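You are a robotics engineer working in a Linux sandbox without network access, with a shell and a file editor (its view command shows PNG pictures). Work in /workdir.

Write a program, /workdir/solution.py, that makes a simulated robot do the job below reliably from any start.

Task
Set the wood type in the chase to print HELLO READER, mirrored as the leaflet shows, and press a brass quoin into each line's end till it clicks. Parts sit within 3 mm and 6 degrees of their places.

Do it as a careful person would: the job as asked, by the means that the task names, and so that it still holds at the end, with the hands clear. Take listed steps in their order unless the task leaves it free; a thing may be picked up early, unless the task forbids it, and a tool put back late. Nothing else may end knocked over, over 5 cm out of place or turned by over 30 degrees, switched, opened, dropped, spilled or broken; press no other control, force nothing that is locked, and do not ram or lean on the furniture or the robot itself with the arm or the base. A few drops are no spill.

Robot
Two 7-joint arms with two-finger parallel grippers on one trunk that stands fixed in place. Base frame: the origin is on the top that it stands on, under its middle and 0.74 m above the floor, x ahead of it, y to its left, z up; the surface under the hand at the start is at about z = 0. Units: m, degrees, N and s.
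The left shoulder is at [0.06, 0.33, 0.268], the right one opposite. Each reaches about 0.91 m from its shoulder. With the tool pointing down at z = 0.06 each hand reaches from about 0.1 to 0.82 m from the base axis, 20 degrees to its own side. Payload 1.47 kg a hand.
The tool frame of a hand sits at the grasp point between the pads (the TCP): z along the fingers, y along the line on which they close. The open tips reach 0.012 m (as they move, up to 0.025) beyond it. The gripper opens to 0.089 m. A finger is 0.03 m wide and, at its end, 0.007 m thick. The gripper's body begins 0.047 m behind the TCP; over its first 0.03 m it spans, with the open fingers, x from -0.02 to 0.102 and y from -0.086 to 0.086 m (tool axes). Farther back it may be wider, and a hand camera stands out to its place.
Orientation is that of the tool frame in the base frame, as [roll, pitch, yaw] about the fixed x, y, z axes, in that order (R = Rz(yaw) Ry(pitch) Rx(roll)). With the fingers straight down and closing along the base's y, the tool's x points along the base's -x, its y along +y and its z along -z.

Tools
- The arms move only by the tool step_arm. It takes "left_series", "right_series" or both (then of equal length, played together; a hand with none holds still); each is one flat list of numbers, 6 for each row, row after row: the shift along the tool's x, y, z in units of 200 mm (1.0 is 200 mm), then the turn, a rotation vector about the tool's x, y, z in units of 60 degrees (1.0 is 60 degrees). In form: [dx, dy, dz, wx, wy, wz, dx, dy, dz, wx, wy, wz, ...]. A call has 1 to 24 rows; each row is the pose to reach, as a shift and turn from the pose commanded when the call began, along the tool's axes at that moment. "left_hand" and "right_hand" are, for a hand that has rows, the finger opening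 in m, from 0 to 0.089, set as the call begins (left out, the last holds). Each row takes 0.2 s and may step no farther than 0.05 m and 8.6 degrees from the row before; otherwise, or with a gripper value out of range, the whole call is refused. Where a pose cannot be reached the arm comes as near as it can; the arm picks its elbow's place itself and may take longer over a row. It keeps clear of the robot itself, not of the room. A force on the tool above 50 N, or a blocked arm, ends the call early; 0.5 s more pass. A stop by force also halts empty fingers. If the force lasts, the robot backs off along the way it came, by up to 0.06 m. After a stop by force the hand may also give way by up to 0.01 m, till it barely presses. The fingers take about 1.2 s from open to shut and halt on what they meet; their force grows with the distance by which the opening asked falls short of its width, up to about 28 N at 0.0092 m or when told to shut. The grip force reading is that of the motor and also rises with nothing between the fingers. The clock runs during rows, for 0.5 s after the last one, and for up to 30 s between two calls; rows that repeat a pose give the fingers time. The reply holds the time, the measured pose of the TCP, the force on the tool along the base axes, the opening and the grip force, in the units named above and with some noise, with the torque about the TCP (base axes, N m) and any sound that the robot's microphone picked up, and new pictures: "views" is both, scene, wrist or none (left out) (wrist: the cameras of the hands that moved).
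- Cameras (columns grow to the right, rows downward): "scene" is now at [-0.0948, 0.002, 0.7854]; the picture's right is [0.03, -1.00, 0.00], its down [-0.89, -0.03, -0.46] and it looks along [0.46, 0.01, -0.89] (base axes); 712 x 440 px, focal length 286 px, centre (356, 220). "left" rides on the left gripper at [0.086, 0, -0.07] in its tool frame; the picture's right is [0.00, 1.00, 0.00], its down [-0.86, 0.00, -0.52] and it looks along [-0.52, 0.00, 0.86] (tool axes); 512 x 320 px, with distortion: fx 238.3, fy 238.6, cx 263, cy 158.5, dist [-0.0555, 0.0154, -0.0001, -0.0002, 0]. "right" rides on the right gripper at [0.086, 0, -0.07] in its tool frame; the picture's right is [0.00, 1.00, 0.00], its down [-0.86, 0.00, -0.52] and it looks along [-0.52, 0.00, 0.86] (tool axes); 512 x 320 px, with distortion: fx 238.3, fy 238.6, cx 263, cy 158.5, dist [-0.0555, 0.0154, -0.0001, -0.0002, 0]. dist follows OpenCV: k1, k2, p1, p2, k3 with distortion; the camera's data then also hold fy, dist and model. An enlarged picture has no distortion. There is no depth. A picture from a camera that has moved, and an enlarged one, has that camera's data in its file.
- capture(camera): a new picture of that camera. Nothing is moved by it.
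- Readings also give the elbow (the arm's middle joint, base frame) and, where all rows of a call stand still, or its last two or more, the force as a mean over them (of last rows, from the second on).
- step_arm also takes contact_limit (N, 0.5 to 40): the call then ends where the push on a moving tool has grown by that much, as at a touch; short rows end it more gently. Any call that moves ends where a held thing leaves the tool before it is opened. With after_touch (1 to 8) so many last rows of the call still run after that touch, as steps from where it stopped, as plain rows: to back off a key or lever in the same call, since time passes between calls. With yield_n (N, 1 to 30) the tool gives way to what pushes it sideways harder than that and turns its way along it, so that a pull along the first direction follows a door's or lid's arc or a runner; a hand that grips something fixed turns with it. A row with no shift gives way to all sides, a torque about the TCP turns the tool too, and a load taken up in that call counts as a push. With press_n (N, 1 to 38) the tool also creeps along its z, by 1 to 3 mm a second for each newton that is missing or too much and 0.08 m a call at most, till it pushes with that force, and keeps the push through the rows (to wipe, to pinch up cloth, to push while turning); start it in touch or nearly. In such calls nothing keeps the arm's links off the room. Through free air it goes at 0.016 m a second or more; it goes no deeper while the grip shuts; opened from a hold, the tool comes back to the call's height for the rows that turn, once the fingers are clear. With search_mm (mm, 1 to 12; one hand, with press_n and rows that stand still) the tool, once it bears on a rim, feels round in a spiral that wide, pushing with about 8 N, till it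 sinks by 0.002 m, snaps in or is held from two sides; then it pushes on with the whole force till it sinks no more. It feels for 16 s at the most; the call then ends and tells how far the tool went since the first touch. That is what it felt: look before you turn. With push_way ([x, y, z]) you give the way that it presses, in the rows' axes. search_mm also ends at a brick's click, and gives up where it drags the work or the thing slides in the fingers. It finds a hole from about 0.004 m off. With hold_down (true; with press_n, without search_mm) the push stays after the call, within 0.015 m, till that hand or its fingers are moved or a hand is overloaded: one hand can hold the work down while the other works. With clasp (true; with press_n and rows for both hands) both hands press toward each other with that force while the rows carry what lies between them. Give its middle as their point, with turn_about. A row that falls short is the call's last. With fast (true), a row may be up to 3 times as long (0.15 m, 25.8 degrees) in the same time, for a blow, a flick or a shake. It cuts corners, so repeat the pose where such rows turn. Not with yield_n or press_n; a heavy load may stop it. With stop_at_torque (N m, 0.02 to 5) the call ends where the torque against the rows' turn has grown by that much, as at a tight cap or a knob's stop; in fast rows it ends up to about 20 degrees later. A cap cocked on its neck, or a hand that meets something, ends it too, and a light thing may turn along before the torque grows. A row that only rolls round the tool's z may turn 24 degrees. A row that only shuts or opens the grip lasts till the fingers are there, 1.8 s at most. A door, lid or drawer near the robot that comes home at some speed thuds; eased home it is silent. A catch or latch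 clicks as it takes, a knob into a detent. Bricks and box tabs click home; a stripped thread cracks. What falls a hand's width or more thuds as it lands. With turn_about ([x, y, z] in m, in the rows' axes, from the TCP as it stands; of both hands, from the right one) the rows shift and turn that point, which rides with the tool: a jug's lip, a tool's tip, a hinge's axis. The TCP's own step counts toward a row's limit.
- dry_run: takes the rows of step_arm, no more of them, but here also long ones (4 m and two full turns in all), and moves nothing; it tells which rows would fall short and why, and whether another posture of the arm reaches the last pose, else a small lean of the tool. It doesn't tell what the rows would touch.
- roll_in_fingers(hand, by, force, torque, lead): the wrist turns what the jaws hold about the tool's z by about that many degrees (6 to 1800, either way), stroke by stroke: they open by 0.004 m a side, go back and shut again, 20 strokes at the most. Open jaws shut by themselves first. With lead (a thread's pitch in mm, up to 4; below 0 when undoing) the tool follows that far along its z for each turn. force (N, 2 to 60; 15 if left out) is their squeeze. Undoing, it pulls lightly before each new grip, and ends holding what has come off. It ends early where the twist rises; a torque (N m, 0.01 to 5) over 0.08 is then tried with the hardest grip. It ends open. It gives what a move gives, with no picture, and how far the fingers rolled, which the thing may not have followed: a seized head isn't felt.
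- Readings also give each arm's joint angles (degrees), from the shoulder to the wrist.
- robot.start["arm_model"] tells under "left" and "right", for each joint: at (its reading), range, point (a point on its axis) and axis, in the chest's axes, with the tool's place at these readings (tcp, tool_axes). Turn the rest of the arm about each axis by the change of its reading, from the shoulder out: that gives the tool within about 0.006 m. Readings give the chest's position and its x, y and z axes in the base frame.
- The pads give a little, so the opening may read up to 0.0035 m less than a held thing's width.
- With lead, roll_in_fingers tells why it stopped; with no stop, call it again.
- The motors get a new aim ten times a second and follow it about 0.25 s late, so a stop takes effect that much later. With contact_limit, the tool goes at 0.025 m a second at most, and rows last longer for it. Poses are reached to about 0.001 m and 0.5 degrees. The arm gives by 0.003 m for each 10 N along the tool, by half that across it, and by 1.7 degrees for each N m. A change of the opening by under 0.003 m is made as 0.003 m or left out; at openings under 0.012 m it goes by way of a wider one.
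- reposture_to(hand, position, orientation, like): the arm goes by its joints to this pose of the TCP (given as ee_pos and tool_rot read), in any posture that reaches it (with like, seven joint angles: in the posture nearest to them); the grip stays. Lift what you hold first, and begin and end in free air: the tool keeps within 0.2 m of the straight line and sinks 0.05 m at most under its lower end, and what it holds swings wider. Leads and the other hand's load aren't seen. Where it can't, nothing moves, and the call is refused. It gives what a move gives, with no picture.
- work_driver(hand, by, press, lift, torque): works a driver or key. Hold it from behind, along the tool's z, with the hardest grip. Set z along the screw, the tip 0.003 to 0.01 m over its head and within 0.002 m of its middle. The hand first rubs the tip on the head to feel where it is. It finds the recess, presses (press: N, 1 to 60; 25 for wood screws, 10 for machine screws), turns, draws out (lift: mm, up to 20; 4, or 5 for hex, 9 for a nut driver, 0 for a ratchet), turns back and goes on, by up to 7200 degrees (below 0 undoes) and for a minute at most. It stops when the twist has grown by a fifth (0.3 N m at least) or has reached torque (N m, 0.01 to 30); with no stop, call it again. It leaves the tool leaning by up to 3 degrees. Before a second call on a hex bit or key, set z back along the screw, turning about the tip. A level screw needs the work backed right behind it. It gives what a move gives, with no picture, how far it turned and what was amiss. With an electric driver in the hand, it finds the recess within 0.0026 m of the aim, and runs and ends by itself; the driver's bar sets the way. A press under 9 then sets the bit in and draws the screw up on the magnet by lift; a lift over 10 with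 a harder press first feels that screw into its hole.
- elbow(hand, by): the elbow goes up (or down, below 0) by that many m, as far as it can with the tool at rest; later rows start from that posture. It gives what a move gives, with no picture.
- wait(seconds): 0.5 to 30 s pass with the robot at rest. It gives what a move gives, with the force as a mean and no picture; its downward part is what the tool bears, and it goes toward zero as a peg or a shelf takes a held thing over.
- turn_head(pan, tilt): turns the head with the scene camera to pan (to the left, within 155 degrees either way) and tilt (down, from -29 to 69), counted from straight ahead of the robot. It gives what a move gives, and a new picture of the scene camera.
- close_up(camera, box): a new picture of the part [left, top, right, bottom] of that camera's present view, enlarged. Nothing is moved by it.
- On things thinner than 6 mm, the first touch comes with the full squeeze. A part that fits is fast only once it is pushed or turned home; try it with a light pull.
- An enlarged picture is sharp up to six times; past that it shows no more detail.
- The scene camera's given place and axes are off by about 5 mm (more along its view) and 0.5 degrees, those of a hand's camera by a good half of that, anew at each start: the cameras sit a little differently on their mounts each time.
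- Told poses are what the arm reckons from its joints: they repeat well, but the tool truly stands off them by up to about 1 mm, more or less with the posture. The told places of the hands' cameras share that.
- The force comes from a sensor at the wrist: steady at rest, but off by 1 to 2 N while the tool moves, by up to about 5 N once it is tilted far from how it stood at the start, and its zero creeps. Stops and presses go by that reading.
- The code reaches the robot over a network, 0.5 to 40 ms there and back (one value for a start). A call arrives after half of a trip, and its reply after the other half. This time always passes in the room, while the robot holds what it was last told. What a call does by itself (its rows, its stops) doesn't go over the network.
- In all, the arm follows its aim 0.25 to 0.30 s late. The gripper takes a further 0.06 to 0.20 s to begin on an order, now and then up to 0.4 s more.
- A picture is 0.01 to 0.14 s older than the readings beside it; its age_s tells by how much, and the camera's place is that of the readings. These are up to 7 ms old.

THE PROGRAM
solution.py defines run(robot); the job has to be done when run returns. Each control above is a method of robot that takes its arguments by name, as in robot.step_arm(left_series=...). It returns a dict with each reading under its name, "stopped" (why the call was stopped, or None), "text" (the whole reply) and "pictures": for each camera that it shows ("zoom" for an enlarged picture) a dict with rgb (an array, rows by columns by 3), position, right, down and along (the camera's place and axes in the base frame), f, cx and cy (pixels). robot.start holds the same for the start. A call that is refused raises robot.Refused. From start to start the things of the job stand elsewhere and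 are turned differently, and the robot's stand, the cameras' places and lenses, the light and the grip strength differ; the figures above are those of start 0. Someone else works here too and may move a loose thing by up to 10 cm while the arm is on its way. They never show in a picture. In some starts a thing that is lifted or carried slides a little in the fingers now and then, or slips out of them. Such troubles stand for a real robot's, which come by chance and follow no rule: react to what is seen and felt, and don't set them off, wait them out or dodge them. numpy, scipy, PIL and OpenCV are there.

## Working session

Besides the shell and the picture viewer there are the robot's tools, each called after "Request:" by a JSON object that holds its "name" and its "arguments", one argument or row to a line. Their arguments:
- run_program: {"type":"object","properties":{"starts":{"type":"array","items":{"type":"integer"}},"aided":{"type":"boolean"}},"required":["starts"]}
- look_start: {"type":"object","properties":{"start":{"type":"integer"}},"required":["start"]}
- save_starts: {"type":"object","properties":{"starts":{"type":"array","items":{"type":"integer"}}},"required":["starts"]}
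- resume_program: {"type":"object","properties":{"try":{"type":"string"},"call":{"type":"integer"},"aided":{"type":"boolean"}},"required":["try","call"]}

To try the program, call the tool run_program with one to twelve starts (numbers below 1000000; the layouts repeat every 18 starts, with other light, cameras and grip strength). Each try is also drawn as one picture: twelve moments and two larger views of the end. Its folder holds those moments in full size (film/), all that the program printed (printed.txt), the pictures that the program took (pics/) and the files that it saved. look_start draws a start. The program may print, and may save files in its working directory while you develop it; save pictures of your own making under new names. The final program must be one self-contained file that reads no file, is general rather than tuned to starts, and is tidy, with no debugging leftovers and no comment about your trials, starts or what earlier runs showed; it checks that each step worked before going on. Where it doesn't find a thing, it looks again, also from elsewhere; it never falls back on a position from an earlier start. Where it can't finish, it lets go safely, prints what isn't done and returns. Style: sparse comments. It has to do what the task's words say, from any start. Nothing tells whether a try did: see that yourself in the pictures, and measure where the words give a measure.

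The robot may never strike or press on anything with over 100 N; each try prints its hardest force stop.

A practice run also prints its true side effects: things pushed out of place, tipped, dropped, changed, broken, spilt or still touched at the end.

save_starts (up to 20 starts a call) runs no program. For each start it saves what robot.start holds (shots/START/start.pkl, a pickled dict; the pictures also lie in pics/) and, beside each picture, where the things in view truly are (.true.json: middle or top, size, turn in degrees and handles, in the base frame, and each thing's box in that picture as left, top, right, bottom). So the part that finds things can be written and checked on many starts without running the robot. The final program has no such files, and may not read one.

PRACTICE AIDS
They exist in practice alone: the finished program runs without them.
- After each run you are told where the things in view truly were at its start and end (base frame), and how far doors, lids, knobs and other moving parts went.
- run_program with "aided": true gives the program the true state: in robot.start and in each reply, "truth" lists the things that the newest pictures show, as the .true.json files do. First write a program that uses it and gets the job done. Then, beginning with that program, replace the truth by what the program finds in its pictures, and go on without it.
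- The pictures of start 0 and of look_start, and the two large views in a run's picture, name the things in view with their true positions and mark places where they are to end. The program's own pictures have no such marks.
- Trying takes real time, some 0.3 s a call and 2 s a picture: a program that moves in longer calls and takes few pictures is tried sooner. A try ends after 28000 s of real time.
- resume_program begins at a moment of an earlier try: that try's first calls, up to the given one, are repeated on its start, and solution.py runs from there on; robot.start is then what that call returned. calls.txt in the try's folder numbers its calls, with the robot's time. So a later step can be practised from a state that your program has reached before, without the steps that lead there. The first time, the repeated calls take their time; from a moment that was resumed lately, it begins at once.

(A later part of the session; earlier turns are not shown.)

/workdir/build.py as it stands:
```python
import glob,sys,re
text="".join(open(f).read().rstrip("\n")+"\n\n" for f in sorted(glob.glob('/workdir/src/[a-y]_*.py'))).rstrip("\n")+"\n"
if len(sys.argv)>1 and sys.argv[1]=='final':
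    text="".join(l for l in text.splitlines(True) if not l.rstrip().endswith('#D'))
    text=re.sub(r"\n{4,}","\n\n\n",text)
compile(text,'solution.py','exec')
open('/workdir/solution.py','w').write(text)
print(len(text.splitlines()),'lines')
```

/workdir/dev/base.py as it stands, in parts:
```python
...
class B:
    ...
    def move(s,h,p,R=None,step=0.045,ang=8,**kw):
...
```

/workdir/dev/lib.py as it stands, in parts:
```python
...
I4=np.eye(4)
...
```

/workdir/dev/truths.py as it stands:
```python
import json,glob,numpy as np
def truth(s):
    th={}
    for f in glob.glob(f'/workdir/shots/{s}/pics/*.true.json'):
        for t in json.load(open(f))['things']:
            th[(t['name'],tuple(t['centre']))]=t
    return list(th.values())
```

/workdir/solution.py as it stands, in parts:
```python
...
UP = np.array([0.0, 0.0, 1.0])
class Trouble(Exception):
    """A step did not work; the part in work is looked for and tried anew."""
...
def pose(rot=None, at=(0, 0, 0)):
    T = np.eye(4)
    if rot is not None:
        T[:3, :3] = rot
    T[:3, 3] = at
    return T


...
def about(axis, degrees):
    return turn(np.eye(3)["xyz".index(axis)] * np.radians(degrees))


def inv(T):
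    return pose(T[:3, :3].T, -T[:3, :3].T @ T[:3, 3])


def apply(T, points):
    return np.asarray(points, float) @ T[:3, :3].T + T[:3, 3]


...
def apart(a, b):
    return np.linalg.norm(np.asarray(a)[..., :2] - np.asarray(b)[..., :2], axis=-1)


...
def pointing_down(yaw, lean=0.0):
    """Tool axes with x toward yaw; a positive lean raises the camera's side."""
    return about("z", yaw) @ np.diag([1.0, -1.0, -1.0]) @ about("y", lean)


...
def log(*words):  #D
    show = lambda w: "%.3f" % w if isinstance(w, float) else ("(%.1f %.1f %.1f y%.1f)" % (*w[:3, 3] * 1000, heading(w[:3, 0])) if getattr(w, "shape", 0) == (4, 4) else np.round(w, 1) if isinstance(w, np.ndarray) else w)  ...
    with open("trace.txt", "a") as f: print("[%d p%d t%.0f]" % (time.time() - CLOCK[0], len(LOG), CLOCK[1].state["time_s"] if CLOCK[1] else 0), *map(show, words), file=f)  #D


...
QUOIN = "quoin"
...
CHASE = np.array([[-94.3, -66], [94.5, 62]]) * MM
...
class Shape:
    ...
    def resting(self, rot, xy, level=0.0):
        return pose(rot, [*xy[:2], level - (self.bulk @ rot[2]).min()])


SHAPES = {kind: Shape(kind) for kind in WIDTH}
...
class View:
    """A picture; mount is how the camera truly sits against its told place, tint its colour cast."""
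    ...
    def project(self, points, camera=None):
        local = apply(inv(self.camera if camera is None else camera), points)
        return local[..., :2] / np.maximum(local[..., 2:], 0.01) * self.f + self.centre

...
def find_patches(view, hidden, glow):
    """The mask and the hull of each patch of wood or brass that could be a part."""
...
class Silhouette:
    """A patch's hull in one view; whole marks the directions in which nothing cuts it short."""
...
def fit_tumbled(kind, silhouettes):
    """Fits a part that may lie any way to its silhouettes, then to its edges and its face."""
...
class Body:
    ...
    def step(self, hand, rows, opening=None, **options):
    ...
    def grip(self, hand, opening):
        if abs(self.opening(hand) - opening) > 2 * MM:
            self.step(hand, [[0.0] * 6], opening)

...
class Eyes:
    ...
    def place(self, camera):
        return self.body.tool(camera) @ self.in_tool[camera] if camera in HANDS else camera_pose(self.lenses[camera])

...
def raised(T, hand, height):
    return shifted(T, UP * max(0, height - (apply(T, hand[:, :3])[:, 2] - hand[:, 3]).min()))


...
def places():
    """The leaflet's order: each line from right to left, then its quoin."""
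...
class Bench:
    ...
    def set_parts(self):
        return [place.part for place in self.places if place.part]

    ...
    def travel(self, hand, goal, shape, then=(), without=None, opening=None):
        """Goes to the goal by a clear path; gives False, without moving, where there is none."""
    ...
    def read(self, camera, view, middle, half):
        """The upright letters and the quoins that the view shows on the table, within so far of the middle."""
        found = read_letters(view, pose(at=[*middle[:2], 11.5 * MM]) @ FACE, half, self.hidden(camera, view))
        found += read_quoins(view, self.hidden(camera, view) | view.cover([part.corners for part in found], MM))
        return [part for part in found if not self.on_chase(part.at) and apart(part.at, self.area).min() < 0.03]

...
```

```bash
cd /workdir && cat > src/z_dev.py <<'E'


class Job(Job):
    """Practice only: lets each part fall once, somewhere awkward."""
    dropped = set()

    def insert(self, move, place):
        if place in self.dropped:
            return super().insert(move, place)
        self.dropped.add(place)
        index = self.places.index(place)
        rng = np.random.default_rng([index, int(self.body.robot.start["pictures"]["scene"]["rgb"].sum()) % 10000])
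        hand = move.hand
        for _ in range(40):
            mode = rng.choice(["chase", "table", "hover", "type"], p=[0.45, 0.25, 0.15, 0.15])
            over = move.over(self.chase @ place.entry)
            rot = about("z", rng.uniform(-100, 100)) @ over[:3, :3] @ about("y", rng.choice([0, 0, 25, 55])) @ about("x", rng.choice([0, 0, 0, 50, -50]))
            if mode == "table":
                at = np.r_[self.spots[np.argsort(apart(self.spots, self.chase[:3, 3]))[rng.integers(30, 70)]], 0]
                rot = about("z", rng.uniform(-100, 100)) @ over[:3, :3] @ [about("y", 60), about("x", 60), about("x", -60)][rng.integers(3)]
            elif mode == "chase":
                at = apply(self.chase, [*rng.uniform(CHASE[0] - 0.005, CHASE[1] + 0.005), 0])
            elif mode == "type" and self.set_parts():
                at = self.set_parts()[rng.integers(len(self.set_parts()))].at * [1, 1, 0] + [*rng.uniform(-0.012, 0.012, 2), 0]
            else:
                at, rot = over[:3, 3] * [1, 1, 0] + [*rng.uniform(-0.008, 0.008, 2), 0], about("z", rng.uniform(-12, 12)) @ over[:3, :3]
            goal = pose(rot, at + UP * 0.0 - (rot @ inv(move.hold)[:3, 3]))
            goal = raised(goal, move.load, rng.uniform(0.042, 0.06))
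            if self.travel(hand, goal, move.load):
                log("SABOTAGE", str(place), mode, goal)
                self.body.grip(hand, 0.06)
                self.body.step(hand, [[0.0] * 6] * 3)
                raise Trouble("let fall")
        return super().insert(move, place)
E
python - <<'E'
s=open('/workdir/build.py').read()
s=s.replace("if len(sys.argv)>1 and sys.argv[1]=='final':","if len(sys.argv)>1 and sys.argv[1]=='drop': text+=open('/workdir/src/z_dev.py').read()\nif len(sys.argv)>1 and sys.argv[1]=='final':")
open('/workdir/build.py','w').write(s)
E
python build.py drop; python -m pyflakes solution.py 2>&1 | head; cd dev; cat > syn.py <<'E'
from lib import *
# a smoke test of fit_tumbled on drawn boxes
rng=np.random.default_rng(1)
def cam(yaw,P):
    rot=pointing_down(yaw,-15)@np.array([[0,1,0],[-0.857,0,-0.515],[-0.515,0,0.857]]).T
    return dict(position=P-rot[:,2]*0.21,right=rot[:,0],down=rot[:,1],along=rot[:,2],f=570,cx=256,cy=160)
for k in range(6):
    kind='EQLAQH'[k].replace('Q',QUOIN); sh=SHAPES[kind]; T=sh.resting(Rotation.random(random_state=k).as_matrix(),[0.3,0]); S=[]
    for yaw in (0,90,180,270):
        pic=cam(yaw,np.array([0.305,0.004,0.02])); pic['rgb']=np.full((320,512,3),90,np.uint8); v=View(pic,I4,0)
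        px=v.project(apply(T,sh.corners)); cv2.fillConvexPoly(pic['rgb'],cv2.convexHull((px*16).astype(np.int32)),(200,150,70),cv2.LINE_AA,4); v=View(pic,I4,0)
        hid=np.zeros((320,512),bool); S+=[Silhouette(v,h,hid) for m,h in find_patches(v,hid,0.12)]
    t=time.time(); p=fit_tumbled(kind,S); print(kind,len(S),(p.at-T[:3,3])*1000,np.abs(inv(T)@p.T)[:3,:3].max(0),np.diag(inv(T)@p.T)[:3],p.score,time.time()-t)
E
python syn.py
```

```text
1920 lines
python3.13: No module named pyflakes
E 4 [-0.88  1.17 -0.39] [1. 1. 1.] [ 1. -1. -1.] 0.5837026074734374 2.3443119525909424
quoin 4 [-0.02 -0.07  0.1 ] [1. 1. 1.] [1. 1. 1.] 0.5167648140382223 2.2645621299743652
L 4 [-0.32 -0.3  -1.34] [1. 1. 1.] [ 1. -1. -1.] 0.6015053188875847 2.2807130813598633
A 4 [0.46 0.54 0.82] [1.   0.98 0.98] [ 1.  -0.2 -0.2] 0.05878747879407026 2.336015462875366
quoin 4 [ 0.01 -0.07  0.08] [1. 1. 1.] [1. 1. 1.] 0.5908597426267369 2.265856981277466
H 4 [-0.5   0.37 -1.31] [1. 1. 1.] [ 1. -1. -1.] 0.6038343047279323 2.5452840328216553
```

Request:
{"name": "run_program", "arguments": {
  "starts": [112],
  "aided": true
}}

```text
start 112: the program ran to its end; ended at 1946 s after 1299 calls; force stops 1, the hardest at 50 N; side effects: none; picture: runs/015_start112/film.png
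truly, at the start (base frame, m): letter h block middle [0.441, 0.027, 0.012], turned -64.0 degrees; letter e block middle [0.278, -0.157, 0.012], turned -126.0 degrees; letter l block middle [0.353, 0.165, 0.012], turned 128.0 degrees; letter l block middle [0.214, 0.06, 0.012], turned -24.0 degrees; letter o block middle [0.301, 0.274, 0.012], turned -140.0 degrees; letter r block middle [0.381, -0.152, 0.012], turned 164.0 degrees; letter e block middle [0.454, 0.134, 0.012], turned -49.0 degrees; letter a block middle [0.46, -0.2, 0.012], turned 137.0 degrees; letter d block middle [0.125, 0.111, 0.012], turned 58.0 degrees; letter e block middle [0.467, -0.035, 0.012], turned -168.0 degrees; letter r block middle [0.232, 0.001, 0.012], turned -2.0 degrees; brass quoin middle [0.041, -0.116, 0.008], turned -92.0 degrees; brass quoin middle [0.116, -0.034, 0.008], turned 126.0 degrees; letter p block middle [0.387, 0.245, 0.012], turned -89.0 degrees; letter b block middle [0.253, 0.185, 0.012], turned -90.0 degrees; letter f block middle [0.253, -0.265, 0.012], turned -95.0 degrees
truly, at the end (base frame, m): letter h block middle [0.344, -0.029, 0.02], turned -90.0 degrees; letter e block middle [0.344, -0.005, 0.02], turned -90.0 degrees; letter l block middle [0.344, 0.015, 0.02], turned -90.0 degrees; letter l block middle [0.344, 0.034, 0.02], turned -90.0 degrees; letter o block middle [0.344, 0.056, 0.02], turned 90.0 degrees; letter r block middle [0.292, -0.047, 0.02], turned -90.0 degrees; letter e block middle [0.292, -0.025, 0.02], turned -90.0 degrees; letter a block middle [0.292, -0.001, 0.02], turned -90.0 degrees; letter d block middle [0.292, 0.026, 0.02], turned -90.0 degrees; letter e block middle [0.292, 0.049, 0.02], turned -90.0 degrees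; letter r block middle [0.292, 0.071, 0.02], turned -90.0 degrees; brass quoin middle [0.292, 0.092, 0.018], turned 90.0 degrees; brass quoin middle [0.344, 0.077, 0.018], turned -90.0 degrees
the H of HELLO: let fall
the E of HELLO: let fall
the E of HELLO: the grip missed
the L of HELLO: let fall
the L of HELLO: let fall
the L of HELLO: stopped on the way: stopped in row 12 (left hand): the held thing left the tool; the commanded pose is now the measured one
the O of HELLO: let fall
the quoin of HELLO: let fall
the R of READER: let fall
the E of READER: let fall
the E of READER: it does not go in
the E of READER: it does not go in
the E of READER: it does not go in
the E of READER: it does not go in
the A of READER: let fall
the A of READER: it slipped out
the A of READER: stopped on the way: stopped in row 12 (right hand): the held thing left the tool; the commanded pose is now the measured one
the D of READER: let fall
the E of READER: let fall
the E of READER: none is in sight
the R of READER: let fall
the R of READER: stopped on the way: stopped in row 17 (right hand): the held thing left the tool; the commanded pose is now the measured one
the quoin of READER: it slipped out
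the quoin of READER: let fall
Both lines are set and locked.
```

```bash
cd /workdir; ls; wc -l src/*.py; ls runs | tail -20; ls runs/015_start112; wc runs/015_start112/trace.txt
```

```text
build.py
dev
pics
runs
shots
solution.py
src
start0
  130 src/a_geom.py
  610 src/b_vision.py
  233 src/c_arm.py
  204 src/d_plan.py
  705 src/e_task.py
   34 src/z_dev.py
 1916 total
009_start21
009_start25
009_start30
010_start0
011_start0
012_start0
013_start0
014_start109
014_start110
014_start111
014_start112
014_start113
014_start114
014_start115
014_start116
014_start117
014_start118
014_start119
014_start120
015_start112
calls.txt
film
film.png
log.pkl
pics
printed.txt
solution.py
trace.txt
  992 14230 76502 runs/015_start112/trace.txt
```

```bash
cd /workdir; cat src/e_task.py
```

```text
# ---------------------------------------------------------------- knowing the table

class Place:
    """Where a part belongs, in the chase's frame; part is the one that has been set there."""

    def __init__(self, kind, row, along):
        self.kind, self.row, self.part = kind, row, None
        quoin = kind == QUOIN
        self.T = SHAPES[kind].resting(np.eye(3), [along, SLOTS[row, :, 1].mean()], BED + quoin * 0.5 * MM)
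        self.entry = shifted(self.T, [0 if quoin else -3 * MM, 0, 0])

    def __str__(self):
        return f"the {self.kind} of {LINES[self.row]}"


def places():
    """The leaflet's order: each line from right to left, then its quoin."""
    for row, (line, ((left, _), (right, _))) in enumerate(zip(LINES, SLOTS)):
        for letter in line:
            yield Place(letter, row, right - WIDTH[letter] / 2)
            right -= WIDTH[letter]
        yield Place(QUOIN, row, (left + right) / 2)


class Bench:
    """What is known of the table, and the ways to look at it and to move over it."""

    def __init__(self, robot):
        self.body = Body(robot)
        CLOCK[1] = self.body  #D
        self.eyes = Eyes(self.body)
        self.places = list(places())
        self.parts, self.patches = [], []
        self.given_up = Counter()
        self.scenery = [TABLE, *MAST]
        self.resting = {hand: self.body.joints(hand) for hand in HANDS}
        self.active = None
        self.chase = self.leaflet = self.area = self.spots = None

    def set_parts(self):
        return [place.part for place in self.places if place.part]

    def missing(self):
        needed = Counter(place.kind for place in self.places if not place.part)
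        return needed - Counter(part.kind for part in self.parts) - self.given_up

    def on_chase(self, point):
        xy = apply(inv(self.chase), point)[:2]
        return (xy > CHASE[0] - 9 * MM).all() and (xy < CHASE[1] + 9 * MM).all()

    def obstacles(self, hand, without=None):
        arms = self.body.arms
        return [*self.scenery, *(arm.column for arm in arms.values()), *arms[other(hand)].boxes(self.resting[other(hand)]),
                *(part_box(part) for part in self.parts + self.set_parts() if part is not without)]

    def routes(self, hand, goal, shape, then=(), without=None, start=None):
        q, T = start or (self.body.joints(hand), self.body.tool(hand))
        return routes(self.body.arms[hand], q, T, goal, shape, self.obstacles(hand, without), then)

    def travel(self, hand, goal, shape, then=(), without=None, opening=None):
        """Goes to the goal by a clear path; gives False, without moving, where there is none."""
        for path, _ in itertools.islice(self.routes(hand, goal, shape, then, without), 3):
            if self.body.reaches(hand, path + list(then)):
                told = self.body.arms[hand].follow(self.body.joints(hand), path)[0]  #D
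                stopped = self.body.follow(hand, path + [goal], opening)
                log("  travel", hand[0], len(path), np.degrees(self.body.joints(hand)).round(), np.degrees(told - self.body.joints(hand)).round(), stopped or "")  #D
                if stopped:
                    raise Trouble("stopped on the way: " + stopped)
                return True
        return False

    def unfold(self, hand, shape):
        """Takes the hand to some high, upright pose on its way home."""
        tool = self.body.tool(hand)
        keep(noway=(hand, self.body.joints(hand), tool, shape, self.obstacles(hand)), start={k: v for k, v in self.body.robot.start.items() if k != "pictures"}); log("NOWAY to park", hand)  #D
        for height, share, spin in itertools.product((0.3, 0.15), (0.5, 0), (0, 90, -90)):
            at = tool[:2, 3] + share * (PARKED[hand] - tool)[:2, 3]
            if self.travel(hand, pose(pointing_down(yaw_of(tool) + spin), [*at, max(height, tool[2, 3])]), shape):
                return

    def park(self, hand):
        shape = hand_balls(round(self.body.opening(hand), 3))
        for _ in range(3):
            parked = self.travel(hand, PARKED[hand], shape)
            if not parked:
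                self.unfold(hand, shape)
            self.body.raise_elbow(hand)
            self.resting[hand] = self.body.joints(hand)
            if parked:
                return
        raise Trouble("no way to park")

    def use(self, hand):
        """Parks whichever other hand is at work."""
        if self.active not in (hand, None):
            self.park(self.active)
        self.active = hand

    def hands_for(self, point):
        return sorted(HANDS, key=lambda hand: self.effort(hand, point))

    def effort(self, hand, point):
        return (hand != self.active) + 10 * max(apart(point, self.body.arms[hand].shoulder) - 0.55, 0)

    def clear_view(self):
        for hand in HANDS:
            tool = self.body.tool(hand)
            self.body.go(hand, shifted(tool, UP * max(0.42 - tool[2, 3], 0)), step=0.03)
            self.resting[hand] = self.body.joints(hand)
        waiting = list(HANDS)
        for hand in HANDS * 2:
            if hand in waiting:
                with contextlib.suppress(Trouble):
                    self.park(hand)
                    waiting.remove(hand)
        if waiting:
            raise Trouble("no way to park")

    def find_chase(self):
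        """Gives the wide views in which it was found."""
        for pan in (None, 0, -35, 35):
            if pan is not None:
                self.eyes.turn_head(pan, 60)
            views = {camera: self.eyes.wide(camera) for camera in CAMERAS}
            for camera, view in views.items():
                fits = [fit_outline(view, CHASE_OUTLINE, T, ON_TABLE, (8, 5, 3)) for T in chase_guesses(view)]
                T = max(fits, key=lambda fit: fit[1])[0]
                closer = self.eyes.look(camera, apply(T, rectangle(CHASE * 1.3, RIM)))
                T, share = max((fit_outline(closer, CHASE_OUTLINE, T @ half, ON_TABLE, (6, 4, 2.5))
                                for half in (np.eye(4), HALF_TURN)), key=lambda fit: fit[1])
                log("chase", camera, [round(f[1], 2) for f in fits], T, share)  #D
                if share > 0.5:
                    self.chase = T
                    return views
        raise Trouble("the chase is not in sight")

    def find_scenery(self, views):
        for camera, view in views.items():
            view.camera = view.told @ self.eyes.mounts[camera]
        self.leaflet, share = find_leaflet(views.values(), self.chase)
        log("leaflet", inv(self.chase) @ self.leaflet, share)  #D
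        behind = apply(inv(self.chase) @ self.leaflet, [0, LEAFLET_DEPTH + 0.02, 0])[1]
        self.scenery = [TABLE, *MAST,
                        box(self.chase, (*CHASE[0], -1), (*CHASE[1], RIM - 2.5 * MM)),
                        box(self.chase, (-0.116, -0.012, -1), (0.116, 0.012, 0.012)),
                        box(self.leaflet @ PAGE, (*SHEET[0], -0.12), (*SHEET[2], 0), 8 * MM),
                        box(self.chase, (-2, behind, -1), (2, 2, 2))]
        grid = np.stack(np.meshgrid(np.arange(-0.48, 0.49, 0.03), np.arange(-0.33, 0.3, 0.03), [0.02]), -1).reshape(-1, 3)
        self.area = apply(self.chase, grid)
        self.area = self.area[clearance(self.scenery[-2:], self.area[:, None], 0.0) > 0]
        for camera, view in views.items():
            for T, size in find_clutter(view, [apply(self.leaflet, LEAFLET)]):
                if apply(inv(self.chase), T[:3, 3])[1] < behind:
                    log("clutter", camera, T, size * 1000)  #D
                    self.scenery.append(box(T, size * [-1, -1, -1], size, 5 * MM))

    def calibration_poses(self, hand):
        side = np.sign(self.body.arms[hand].shoulder[1])
        return [self.eyes.viewpoint(hand, apply(self.chase, UP * RIM), heading(self.chase[:3, 1]) + side * angle, *rest)
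                for angle, *rest in ((90, 0, 0.19), (0, 25, 0.3), (-90, 0, 0.19), (-170, 15, 0.22), (45, 0, 0.22), (-45, 0, 0.22))]

    def calibrate(self, hand):
        """Finds how the hand's camera truly sits, and where the chase truly lies, from views of several sides."""
        self.use(hand)
        sightings, fits = [], []
        for goal in self.calibration_poses(hand):
            if not self.travel(hand, goal, hand_balls(OPEN), opening=OPEN):
                continue
            view = self.eyes.look(hand, apply(self.chase, rectangle(CHASE * 1.1, RIM)))
            T, share = fit_chase(view, self.chase, view.cover(self.body.fingers(hand), 2 * MM))
            log("calibration view", hand, goal, T, share)  #D
            if share > 0.62:
                sightings.append((view, T))
                fits = [solve_mount(some, self.chase, MOUNT, ON_TABLE)
                        for some in itertools.combinations(sightings, min(len(sightings), 3))]
            if len(sightings) >= 3 and min(fit[2] for fit in fits) < 0.45:
                break
        if fits:
            self.eyes.mounts[hand], self.chase, _ = min(fits, key=lambda fit: fit[2])
            log("mount", hand, self.chase, self.eyes.mounts[hand][:3, 3] * 1000, rotvec(self.eyes.mounts[hand][:3, :3]) * 1000, _)  #D

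    def hidden(self, camera, view, parts=()):
        """What the leaflet, the fingers, the chase's brass plates, the type that is set and these parts cover."""
        hidden = view.cover([apply(self.leaflet, LEAFLET), *(self.body.fingers(camera) if camera in HANDS else [])])
        plates = [apply(self.chase, rectangle(span, BED)) for span in PLATES]
        margin = 1.5 * MM + 2.5 * view.grain(view.cast(view.size / 2, 0.01))
        return hidden | view.cover(plates + [part.corners for part in [*self.set_parts(), *parts]], margin)

    def read(self, camera, view, middle, half):
        """The upright letters and the quoins that the view shows on the table, within so far of the middle."""
        found = read_letters(view, pose(at=[*middle[:2], 11.5 * MM]) @ FACE, half, self.hidden(camera, view))
        found += read_quoins(view, self.hidden(camera, view) | view.cover([part.corners for part in found], MM))
        return [part for part in found if not self.on_chase(part.at) and apart(part.at, self.area).min() < 0.03]

    def unknown_patches(self, camera, view):
        """Patches of wood or brass that are no known part: the hull of each and about where it lies."""
        hulls = [hull for _, hull in find_patches(view, self.hidden(camera, view, self.parts), 0.12)]
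        return [(hull, view.cast(centre_of(hull), 0.015)) for hull in hulls]

    def notice(self, found):
        """Takes sightings into the list of parts, unless a finer or better one tells the same."""
        for part in found:
            known = [old for old in self.parts if apart(old.at, part.at) < 18 * MM]
            if not any(old.grain < 0.6 * part.grain and old.kind == part.kind and apart(old.at, part.at) < 8 * MM
                       or part.grain > 0.6 * MM and old.grain < np.inf and old.score > part.score for old in known):
                self.parts = [old for old in self.parts if old not in known] + [part]

    def scan(self, camera, points):
        for view in self.eyes.tiles(camera, points):
            shown = points[view.inside(view.project(points), -20)]
            if len(shown):
                middle = (shown.min(0) + shown.max(0)) / 2
                found = self.read(camera, view, middle, np.ptp(shown, axis=0).max() / 2 + 0.02)
                self.notice(found)
                self.patches += [at for _, at in self.unknown_patches(camera, view)]
                log("scan", camera, " ".join("%s%.2f(%.0f,%.0f)" % (p.kind[0], p.score, *p.at[:2] * 1000) for p in found), "patches", " ".join("(%.0f,%.0f)" % (*at[:2] * 1000,) for _, at in self.unknown_patches(camera, view)))  #D

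    def survey(self):
        self.use(None)
        for camera in CAMERAS:
            self.scan(camera, self.area)

    def aim(self, hand, point, yaws, leans, distance):
        """Points the hand's camera at the point in the first of these ways that is open; gives whether one was."""
        for yaw, lean in itertools.product(yaws, leans):
            goal = self.eyes.viewpoint(hand, np.r_[point[:2], 0.02], yaw, lean, distance)
            if next(self.routes(hand, goal, hand_balls(OPEN)), None):
                self.use(hand)
                if self.travel(hand, goal, hand_balls(OPEN), opening=OPEN):
                    return True
        return False

    def look_round(self, point):
        """Scans the table round the point from a hand brought near it."""
        for (distance, leans), hand in itertools.product(((0.34, (15, 0)), (0.45, (0, -15))), self.hands_for(point)):
            now = yaw_of(self.body.tool(hand))
            if self.aim(hand, point, (now, heading(point), now + 90, now - 90, now + 180), leans, distance):
                return self.scan(hand, self.area[apart(self.area, point) < 0.2])

    def examine(self, point):
        """Looks at a spot from all sides for a missing part that has toppled, or has come down on the chase."""
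        silhouettes, sides_seen, blanks = [], [], 0
        for hand in self.hands_for(point):
            for yaw in yaw_of(self.body.tool(hand)) + np.array([0, 90, 180, 270, 315, 225, 135, 45]):
                if len(silhouettes) == 4 or blanks > 1 + len(silhouettes) or not self.missing():
                    break
                if any(abs(wrap(yaw - side)) < 40 for side in sides_seen) or not self.aim(hand, point, [yaw], (-15, 0), 0.21):
                    continue
                sides_seen.append(yaw)
                view = self.eyes.look(hand, np.r_[point[:2], 0] + corners((-0.05, -0.05, 0), (0.05, 0.05, 0.04)))
                self.notice([part for part in self.read(hand, view, point, 0.08) if part.kind != QUOIN])
                hull, at = min(self.unknown_patches(hand, view), key=lambda patch: apart(patch[1], point), default=(None, None))
                log("examine", hand, yaw, point[:2] * 1000, None if at is None else at * 1000)  #D
                keep(examine=dict(parts=[(p.kind, p.T) for p in self.parts], set=[(p.kind, p.T) for p in self.set_parts()], chase=self.chase, leaflet=self.leaflet, point=point, missing=self.missing()))  #D
                if hull is None or apart(at, point) > 0.05:
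                    blanks += 1
                    continue
                silhouettes.append(Silhouette(view, hull, self.hidden(hand, view, self.parts)))
                point = meeting_point(silhouettes) if len(silhouettes) > 2 else at
        if len(silhouettes) < 2 or not self.missing():
            return
        part = max((fit_tumbled(kind, silhouettes) for kind in self.missing()), key=lambda fit: fit.score)
        log("TUMBLED", part.kind, part.T, part.T[2, :3] * 10, part.score)  #D
        if part.flat:
            part.T = pose(levelled(part.T[:3, :3]), part.at)
        if part.flat and part.corners[:, 2].min() < 4 * MM:
            part.T = part.shape.resting(part.T[:3, :3], part.at)
        if part.score > 0.25:
            self.parts.append(part)
< truncated lines 271-419 >
...        self.given_up.clear()
            raise Hindered("none can be reached" if parts else "none is in sight")
        return move

    # ---- handling

    def recognise(self, hand, view, part):
        """The part as the view from over it shows it, or None; its neighbours are taken note of."""
        found = self.read(hand, view, part.at, 0.07)
        log("hover", " ".join("%s%.3f(%.1f,%.1f,%.1f)" % (p.kind[0], p.score, *p.at * 1000) for p in found))  #D
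        on_table = part.flat and part.corners[:, 2].min() < 3 * MM and not self.on_chase(part.at)
        if on_table and (part.upright or part.kind == QUOIN):
            self.notice(found)
            return min((new for new in found if new.kind == part.kind and apart(new.at, part.at) < 0.025),
                       key=lambda new: apart(new.at, part.at), default=None)
        self.notice([new for new in found if apart(new.at, part.at) > 0.02])
        spread = flat_freedom(part.T) if part.flat else freedom((0.5, 0.5, 0.5), (1, 1, 1))
        T, share = fit_outline(view, part.shape.outline, part.T, spread, (4, 2.5, 1.5, 1), self.hidden(hand, view, self.parts))
        log("tracked", (inv(part.T) @ T)[:3, 3] * 1000, gap(part.T, T)[1], share)  #D
        if share < 0.3:
            return None
        self.parts.append(Part(part.kind, T, share, view.grain(part.at)))
        return self.parts[-1]

    def approach(self, move):
        """Goes over the part and looks at it; gives whether the move still suits what is seen."""
        hand, part, planned = move.hand, move.part, move.pick
        self.use(hand)
        self.last_seen = part.at
        if not self.travel(hand, planned @ HOVER, hand_balls(move.opening), [planned], part, move.opening):
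            self.failures += [(hand, planned)] * 2
            return False
        self.parts.remove(part)
        seen = self.recognise(hand, self.eyes.look(hand, part.at + corners((-0.045, -0.045, 0), (0.045, 0.045, 0))), part)
        if seen is None or seen not in self.parts:
            return False
        if (part.symmetric or part.kind == "H" and part.grain < 0.6 * MM) and gap(seen.T @ HALF_TURN, part.T)[1] < 30:
            seen.T = seen.T @ HALF_TURN
        distance, angle = gap(seen.T, part.T)
        move.part = seen
        boxes = self.obstacles(hand, seen)
        log("  off", distance * 1000, angle, room_for(boxes, [move.pick], hand_balls(move.opening))[0] * 1000)  #D
        return distance < 0.012 and angle < 8 and room_for(boxes, [move.pick], hand_balls(move.opening))[0] > -0.5 * MM

    def pick(self, move):
        body, hand = self.body, move.hand
        self.parts.remove(move.part)
        body.go(hand, move.pick @ HOVER, move.pick, step=0.012, contact_limit=5)
        arrived = gap(body.tool(hand), move.pick)[0] < 2.5 * MM
        if arrived:
            body.grip(hand, max(move.width - 10 * MM, 0))
        log("grip", body.opening(hand) * 1000, body.state[hand + "_gripper_force"], body.force(hand), gap(body.tool(hand), move.pick)[0] * 1000)  #D
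        if not (arrived and body.holds(hand, move.width)):
            self.failures.append((hand, move.pick))
            body.grip(hand, move.opening)
            body.go(hand, move.pick @ HOVER, step=0.012)
            self.examine(move.part.at)
            raise Trouble("the grip missed" if arrived else "the fingers met something")
        self.held = move
        stopped = body.go(hand, move.lifted(self.obstacles(hand)), step=0.012)
        self.check_grip(move, stopped)

    def check_grip(self, move, stopped=None):
        if not self.body.holds(move.hand, move.width):
            raise Trouble("it slipped out")
        if stopped:
            raise Trouble(stopped)

    def release(self, move, opening):
        self.body.grip(move.hand, opening)
        self.held = None
        tool = self.body.tool(move.hand)
        self.body.go(move.hand, tool @ pose(at=UP * -0.02), backed_off(tool), step=0.012)

    def set_down(self, move):
        """Stands the held part on an open spot."""
        body, hand = self.body, move.hand
        for put in itertools.islice(self.puts(move), 4):
            if self.travel(hand, shifted(put, UP * 0.035), move.load, [put]):
                self.check_grip(move)
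                body.go(hand, shifted(put, UP * -6 * MM), step=0.006, contact_limit=3)
                self.check_grip(move)
                if body.tool(hand)[2, 3] - put[2, 3] > 11 * MM:
                    self.spots = self.spots[apart(self.spots, put[:3, 3]) > 0.07]
                    body.go(hand, shifted(put, UP * 0.035))
                    log("set down blocked")  #D
                    return self.set_down(move)
                T = body.tool(hand) @ inv(move.hold)
                log("set down", T, (body.tool(hand)[2, 3] - put[2, 3]) * 1000, body.force(hand))  #D
                self.parts.append(Part(move.part.kind, move.part.shape.resting(levelled(T[:3, :3]), T[:3, 3])))
                return self.release(move, move.opening)
        raise Trouble("no room to set it down")

    def sight(self, move, place):
        """The chase's pose as the hand's camera shows it beside the held part."""
        hand, shape = move.hand, move.part.shape
        held = self.body.tool(hand) @ inv(move.hold)
        slot = apply(self.chase @ place.T, corners((-0.035, -0.04, 0), (0.035, 0.04, 0)))
        view = self.eyes.look(hand, np.vstack([apply(held, shape.corners * 1.3), slot]))
        seen, share = fit_outline(view, shape.outline, held, freedom((3, 1.5, 0), (0, 0, 0)), (4, 2.5, 1.5, 1))
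        slid = (inv(held) @ seen)[:3, 3]
        log("held", slid * 1000, gap(held, seen)[1], share)  #D
        if share < 0.25 or abs(slid[0]) > 6 * MM:
            raise Trouble("it slid in the fingers")
        solids = [apply(seen, shape.corners), *self.body.fingers(hand), *(part.corners for part in self.parts + self.set_parts())]
        chase, share = fit_outline(view, CHASE_OUTLINE, self.chase, freedom((1, 3, 0.5), (0.1, 0.1, 0.5)), (3, 2, 1.2, 0.8),
                                   view.cover(solids, 1.5 * MM))
        across = (inv(self.chase @ place.entry) @ chase @ place.entry)[1, 3] - slid[1] * move.facing[0, 0]
        log("slot", (inv(self.chase @ place.entry) @ chase @ place.entry)[:3, 3] * 1000, share, across * 1000)  #D
        return self.chase @ pose(at=[0, across if share > 0.3 else 0, 0])

    def insert(self, move, place):
        """Lowers the part into its slot, feeling for the way where it lands on an edge."""
        body, hand = self.body, move.hand
        put = move.over(self.chase @ place.entry)
        if not self.travel(hand, shifted(put, UP * 0.03), move.load, [put]):
            raise Trouble("no way to the chase")
        self.check_grip(move)
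        chase = self.sight(move, place)
        across, offset, height = iter((0.7, -0.7, 1.4, -1.4, 2.1, -2.1, 2.8, -2.8)), np.zeros(3), 0.03
        while np.abs(offset).max() < 7:
            put = move.over(chase @ shifted(place.entry, offset * MM))
            if height < 0.03:
                body.go(hand, shifted(body.tool(hand), UP * 3 * MM))
            body.go(hand, shifted(put, UP * height), shifted(put, UP * -3 * MM), step=0.005, contact_limit=4)
            self.check_grip(move)
            height = body.tool(hand)[2, 3] - put[2, 3] + 3 * MM
            log("insert", offset, height * 1000 - 3, body.force(hand), bool(body.state["stopped"]))  #D
            if height < 10 * MM:
                return chase @ pose(at=offset * [0, MM, 0])
            if height < 18.5 * MM:
                offset[:2] = offset[0] + (0.4 if place.kind == QUOIN else -0.4), next(across, np.inf)
            else:
                offset[0] -= 1.5
        raise Trouble("it does not go in")

    def close_up(self, move, place, chase):
        """Slides the letter along the slot till it meets its neighbour."""
        body, hand = self.body, move.hand
        tool = body.tool(hand)
        goal = move.over(chase @ shifted(place.T, [3 * MM, 0, 0]))
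        goal[2, 3] = tool[2, 3] + 0.8 * MM
        body.go(hand, shifted(tool, UP * 0.8 * MM), goal, step=0.001, contact_limit=5)
        log("slide", (inv(chase @ place.T) @ body.tool(hand) @ inv(move.hold))[:3, 3] * 1000, body.force(hand), bool(body.state["stopped"]))  #D
        self.check_grip(move)

    def press_home(self, move, place, chase):
        """Lets go of the quoin and presses on its top with shut fingers till it clicks."""
        body, hand = self.body, move.hand
        body.grip(hand, LENGTH + 8 * MM)
        self.held = None
        touch = pose(body.tool(hand)[:3, :3], apply(chase @ place.T, [-10 * MM, 0, 10 * MM + TIP]))
        body.go(hand, shifted(body.tool(hand), UP * 16 * MM), step=0.008)
        body.grip(hand, 0)
        body.go(hand, shifted(touch, UP * 7 * MM), shifted(touch, UP * -3 * MM), step=0.005, contact_limit=3)
        log("touch", (body.tool(hand)[2, 3] - touch[2, 3]) * 1000, body.force(hand), body.clicked)  #D
        for force in (12, 20, 28, 38, 38):
            body.step(hand, [[0.0] * 6] * 6, press_n=force)
            log("press", force, (body.tool(hand)[2, 3] - touch[2, 3]) * 1000, body.force(hand), body.clicked)  #D
            if body.clicked:
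                break
        body.go(hand, shifted(touch, UP * 0.035), step=0.012, opening=0.06)

    def shows(self, view, place):
        """Whether the view shows the right letter at this place, the right way round."""
        T, spread = self.chase @ place.T, freedom((5, 2, 0), (0, 0, 5))
        seen = fit_face(view, place.kind, fit_face(view, place.kind, T, spread, 1.0).T, spread, 0.45)
        log("placed", str(place), inv(T) @ seen.T, seen.score)  #D
        return seen.score > 0.85 and gap(seen.T, T)[0] < 5 * MM

    def check_place(self, hand, place):
        T = self.chase @ place.T
        self.last_seen = T[:3, 3]
        if place.kind == QUOIN and not self.body.clicked:
            raise Trouble("it has not clicked")
        around = apply(T, corners((-0.04, -0.03, 0.01), (0.04, 0.03, 0.01)))
        if place.kind != QUOIN and not self.shows(self.eyes.look(hand, around), place):
            raise Trouble("it does not sit right")
        place.part = Part(place.kind, T)

    def proofread(self, row):
        """The places of a line that, seen from two sides, do not show their letters."""
        doubtful = [place for place in self.places if place.row == row and place.kind != QUOIN]
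        line = apply(self.chase, rectangle(SLOTS[row] + [[-0.01], [0.01]], 0.03))
        hand, views = self.hands_for(line.mean(0))[0], 0
        for yaw in yaw_of(self.body.tool(hand)) + np.array([0, 90, 180, 270]):
            if doubtful and views < 2 and self.aim(hand, line.mean(0), [yaw], (15, 0), 0.26):
                view, views = self.eyes.look(hand, line), views + 1
                doubtful = [place for place in doubtful if not self.shows(view, place)]
        return doubtful if views else []

    def check_line(self, row):
        """Before a line is locked: from its first wrong place on, its letters count as loose again."""
        wrong = self.proofread(row)
        if wrong:
            for place in self.places[self.places.index(wrong[0]):]:
                self.parts += [place.part] * bool(place.part and place not in wrong)
                place.part = None
            self.last_seen = apply(self.chase, wrong[0].T[:3, 3])
            raise Trouble(f"{wrong[0]} is out of place")

    def advance(self, place):
        """One move toward filling the place."""
        move = self.plan(place)
        log("MOVE", str(place), move.hand, "staging" if move.rolled is not None else "direct", move.pick, "lean %.0f" % np.degrees(np.arcsin(move.pick[2, 0])), move.opening, (inv(move.part.T) @ move.pick)[:3, 3] * 1000)  #D
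        if not self.approach(move):
            return
        self.pick(move)
        if move.rolled is not None:
            return self.set_down(move)
        self.body.clicked = False
        chase = self.insert(move, place)
        if place.kind == QUOIN:
            self.press_home(move, place, chase)
        else:
            self.close_up(move, place, chase)
            self.release(move, LENGTH + 8 * MM)
        self.check_place(move.hand, place)

    def let_go(self):
        """Leaves the hand at work empty and off the table."""
        hand, move = self.active, self.held
        if hand is None:
            return
        tool = self.body.tool(hand)
        if move:
            self.last_seen = tool[:3, 3]
        if move and self.body.holds(hand, move.width):
            self.body.go(hand, raised(tool, move.load, 0.035), step=0.012)
            move.rolled = move.part.T[:3, :3] if move.rolled is None else move.rolled
            return self.set_down(move)
        self.held = None
        self.body.grip(hand, max(self.body.opening(hand), 0.038))
        if tool[2, 3] < 0.07:
            self.body.go(hand, backed_off(tool), step=0.012)

    def do(self):
        self.settle_in()
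        patience, proofread, upset = Counter(), set(), False
        while place := next((place for place in self.places if not place.part), None):
            patience[place] += 1
            if patience[place] > 20:
                raise Trouble(f"{place} could not be set")
            try:
                if upset:
                    self.let_go()
                    upset = False
                self.search(self.last_seen)
                if place.kind == QUOIN and place not in proofread:
                    self.check_line(place.row)
                    proofread.add(place)
                self.advance(place)
            except Trouble as trouble:
                print(f"{place}: {trouble}")
                log("TROUBLE", str(trouble))  #D
                patience[place] += 6 * isinstance(trouble, Hindered)
                upset = True
        for row in range(len(LINES)):
            for place in self.proofread(row):
                place.part = None

    def finish(self):
        """Puts down whatever is still held, if need be where the hand is, and takes the hands away."""
        with contextlib.suppress(Trouble):
            if self.held or not all(place.part for place in self.places):
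                self.let_go()
        with contextlib.suppress(Trouble):
            if self.held:
                tool = self.body.tool(self.active)
                self.body.go(self.active, shifted(tool, -UP * tool[2, 3]), step=0.006, contact_limit=3)
                self.release(self.held, self.held.opening)
            self.use(None)


def run(robot):
    job = Job(robot)
    try:
        job.do()
    except Trouble as trouble:
        print("Stopped:", trouble)
        log("STOPPED", str(trouble))  #D
    finally:
        pickle.dump(LOG, open("log.pkl", "wb"))  #D
        job.finish()
    left = [str(place) for place in job.places if not place.part]
    print("Not done: " + ", ".join(left) if left else "Both lines are set and locked.")
    log("END")  #D
```

```bash
cd /workdir; sed -n 265,422p src/e_task.py
```

```text
        if part.flat:
            part.T = pose(levelled(part.T[:3, :3]), part.at)
        if part.flat and part.corners[:, 2].min() < 4 * MM:
            part.T = part.shape.resting(part.T[:3, :3], part.at)
        if part.score > 0.25:
            self.parts.append(part)

    def looks(self, point):
        """Takes one look after another: round the point, with all cameras, at the chase, into each nook."""
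        if point is not None:
            yield self.look_round(point)
        yield self.survey()
        if point is not None:
            self.patches += [point, *(part.at for part in self.set_parts()[1::2])]
            yield
        unseen = self.area
        while len(unseen) > 0.15 * len(self.area):
            nook = unseen[np.argmin(apart(unseen, self.chase[:3, 3] / 2))]
            yield self.look_round(nook)
            unseen = unseen[apart(unseen, nook) > 0.17]

    def search(self, point=None):
        """Looks for the parts that are missing; those that do not turn up are given up for now."""
        if not self.missing():
            return
        log("missing", self.missing(), point)  #D
        self.patches, examined = [], []
        for _ in self.looks(point):
            for patch in sorted(self.patches, key=lambda at: apart(at, self.chase[:3, 3] if point is None else point)):
                known = [*examined, *(part.at for part in self.parts)]
                if self.missing() and all(apart(patch, at) > 0.018 for at in known) and self.is_open(patch):
                    examined.append(patch)
                    self.examine(patch)
            if not self.missing():
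                return
        self.given_up += self.missing()

    def is_open(self, point):
        """Whether the point is on the free part of the table, not at a box, a tray or the robot's foot."""
        furniture = [*MAST, *self.scenery[len(MAST) + 3:]]
        return apart(point, self.area).min() < 0.03 and clearance(furniture, point[None, None], 0.0)[0] > 5 * MM

    def settle_in(self):
        self.clear_view()
        views = self.find_chase()
        self.find_scenery(views)
        for hand in HANDS:
            self.calibrate(hand)
        self.use(None)
        view = self.eyes.look("scene", apply(self.chase, rectangle(CHASE * 1.3, RIM)))
        T, share = fit_chase(view, self.chase, None)
        if share > 0.5:
            self.eyes.mounts["scene"] = solve_mount([(view, T)], self.chase, 2 * MOUNT, np.zeros(6))[0]
        log("scene mount", T, share, self.eyes.mounts["scene"][:3, 3] * 1000, rotvec(self.eyes.mounts["scene"][:3, :3]) * 1000)  #D
        self.find_scenery(views)
        self.search()
        marks = [part.at for part in self.parts] + [arm.shoulder for arm in self.body.arms.values()]
        hull = cv2.convexHull(np.vstack([marks, apply(self.leaflet, LEAFLET[:2])])[:, :2].astype(np.float32))
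        self.spots = np.array([at for at in self.area[:, :2] if cv2.pointPolygonTest(hull, at, True) > 0.01])
        log("parts", " ".join("%s%.2f(%.0f,%.0f)" % (p.kind[0], p.score, *p.at[:2] * 1000) for p in self.parts), len(self.spots))  #D


# ---------------------------------------------------------------- the job

class Job(Bench):
    def __init__(self, robot):
        super().__init__(robot)
        self.held = self.last_seen = None
        self.failures = []

    # ---- choosing a move

    def reach(self, move):
        """The posture and pose in which the hand has lifted the part, if it can get there."""
        hand, pick = move.hand, move.pick
        failures = sum(who == hand and np.all(np.less(gap(T, pick), (0.012, 8))) for who, T in self.failures)
        if failures > (move.opening - move.width < 9 * MM):
            return None
        boxes, shape = self.obstacles(hand, move.part), hand_balls(move.opening)
        descent = glide(pick @ HOVER, pick, 0.015)
        if room_for(boxes, descent, shape).min() < 0:
            return None
        lifted = move.lifted(boxes)
        route = next(self.routes(hand, pick @ HOVER, shape, [*descent, lifted], move.part), None)
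        return route and (route[1], lifted)

    def plan_setting(self, place, parts):
        options = []
        for part, hand in itertools.product(parts, HANDS):
            tool = self.body.tool(hand)
            for half, (cost, hold), spare in itertools.product((np.eye(4), HALF_TURN)[:1 + part.symmetric],
                                                               setting_holds(part), (12, 6)):
                move = Move(hand, part, half @ hold, round(LENGTH + spare * MM, 3), facing=half)
                distance, angle = gap(tool, move.pick @ HOVER)
                cost = 0.8 * cost + (spare < 12) + self.effort(hand, part.at) + min(distance, 0.3) + angle / 400
                options.append((cost, len(options), move))
        hopeless = set()
        for _, _, move in sorted(options):
            way = (move.hand, move.part, round(yaw_of(move.pick)) % 360, move.facing[0, 0] > 0)
            boxes = self.obstacles(move.hand, move.part)
            if way in hopeless or room_for(boxes, [move.pick], hand_balls(move.opening))[0] < 0:
                continue
            start, put = self.reach(move), move.over(self.chase @ place.entry)
            if start and next(self.routes(move.hand, shifted(put, UP * 0.03), move.load, [put], move.part, start), None):
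                return move
            hopeless.add(way)
        return None

    def plan_staging(self, parts):
        for part in parts:
            boxes = self.obstacles(self.active or HANDS[0], part)
            for _, hold, opening, rolled in staging_holds(part, boxes)[:30]:
                for hand in self.hands_for(part.at):
                    move = Move(hand, part, hold, opening, rolled=rolled)
                    start = self.reach(move)
                    if start and next(self.puts(move, start), None) is not None:
                        return move
        return None

    def puts(self, move, start=None):
        """Tool poses that set the part down on an open spot, the handiest first."""
        hand, part = move.hand, move.part
        boxes = self.obstacles(hand, part)
        here = (start[1] if start else self.body.tool(hand)) @ inv(move.hold)
        reach = apart(self.spots, self.body.arms[hand].shoulder)
        spots = self.spots[(reach > 0.3) & (reach < 0.62)]
        if not len(spots):
            return
        spots = spots[room_for(boxes, [pose(at=[*at, 0]) for at in spots], ELBOW_ROOM) > 0]
        options = [(apart(at, here[:3, 3]) + 2 * apart(at, self.chase[:3, 3]) + abs(spin) / 900, spin, *at)
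                   for at in spots for spin in range(-180, 180, 30)]
        after = Part(part.kind, part.shape.resting(levelled(move.rolled), (0, 0)))
        onward = next(setting_holds(after))[1] if after.upright else staging_holds(after, [TABLE])[0][1]
        tried = [(0, part.at)] * np.allclose(move.rolled, part.T[:3, :3])
        for _, spin, *at in sorted(options):
            if len(tried) == 14:
                return
            put = part.shape.resting(about("z", spin) @ move.rolled, at) @ move.hold
            again = pose(about("z", spin), [*at, 0]) @ after.T @ onward
            if any(spin == angle and apart(at, spot) < 0.15 for angle, spot in tried) \
                    or room_for(boxes, [put, backed_off(put), again, again @ HOVER], hand_balls(move.opening)).min() < 0:
                continue
            tried.append((spin, at))
            if next(self.routes(hand, shifted(put, UP * 0.035), move.load, [put, backed_off(put)], part, start), None):
                yield put

    def plan(self, place):
        """The next move for this place; what has come down on the chase is dealt with first."""
        parts = ([part for part in self.parts if self.on_chase(part.at)]
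                 or sorted((part for part in self.parts if part.kind == place.kind), key=lambda part: (not part.upright, -part.score)))
        move = (self.plan_setting(place, [part for part in parts if part.upright and part.kind == place.kind])
                or self.plan_staging(parts))
        if move is None:
            self.failures.clear()
            self.given_up.clear()
            raise Hindered("none can be reached" if parts else "none is in sight")
        return move
```

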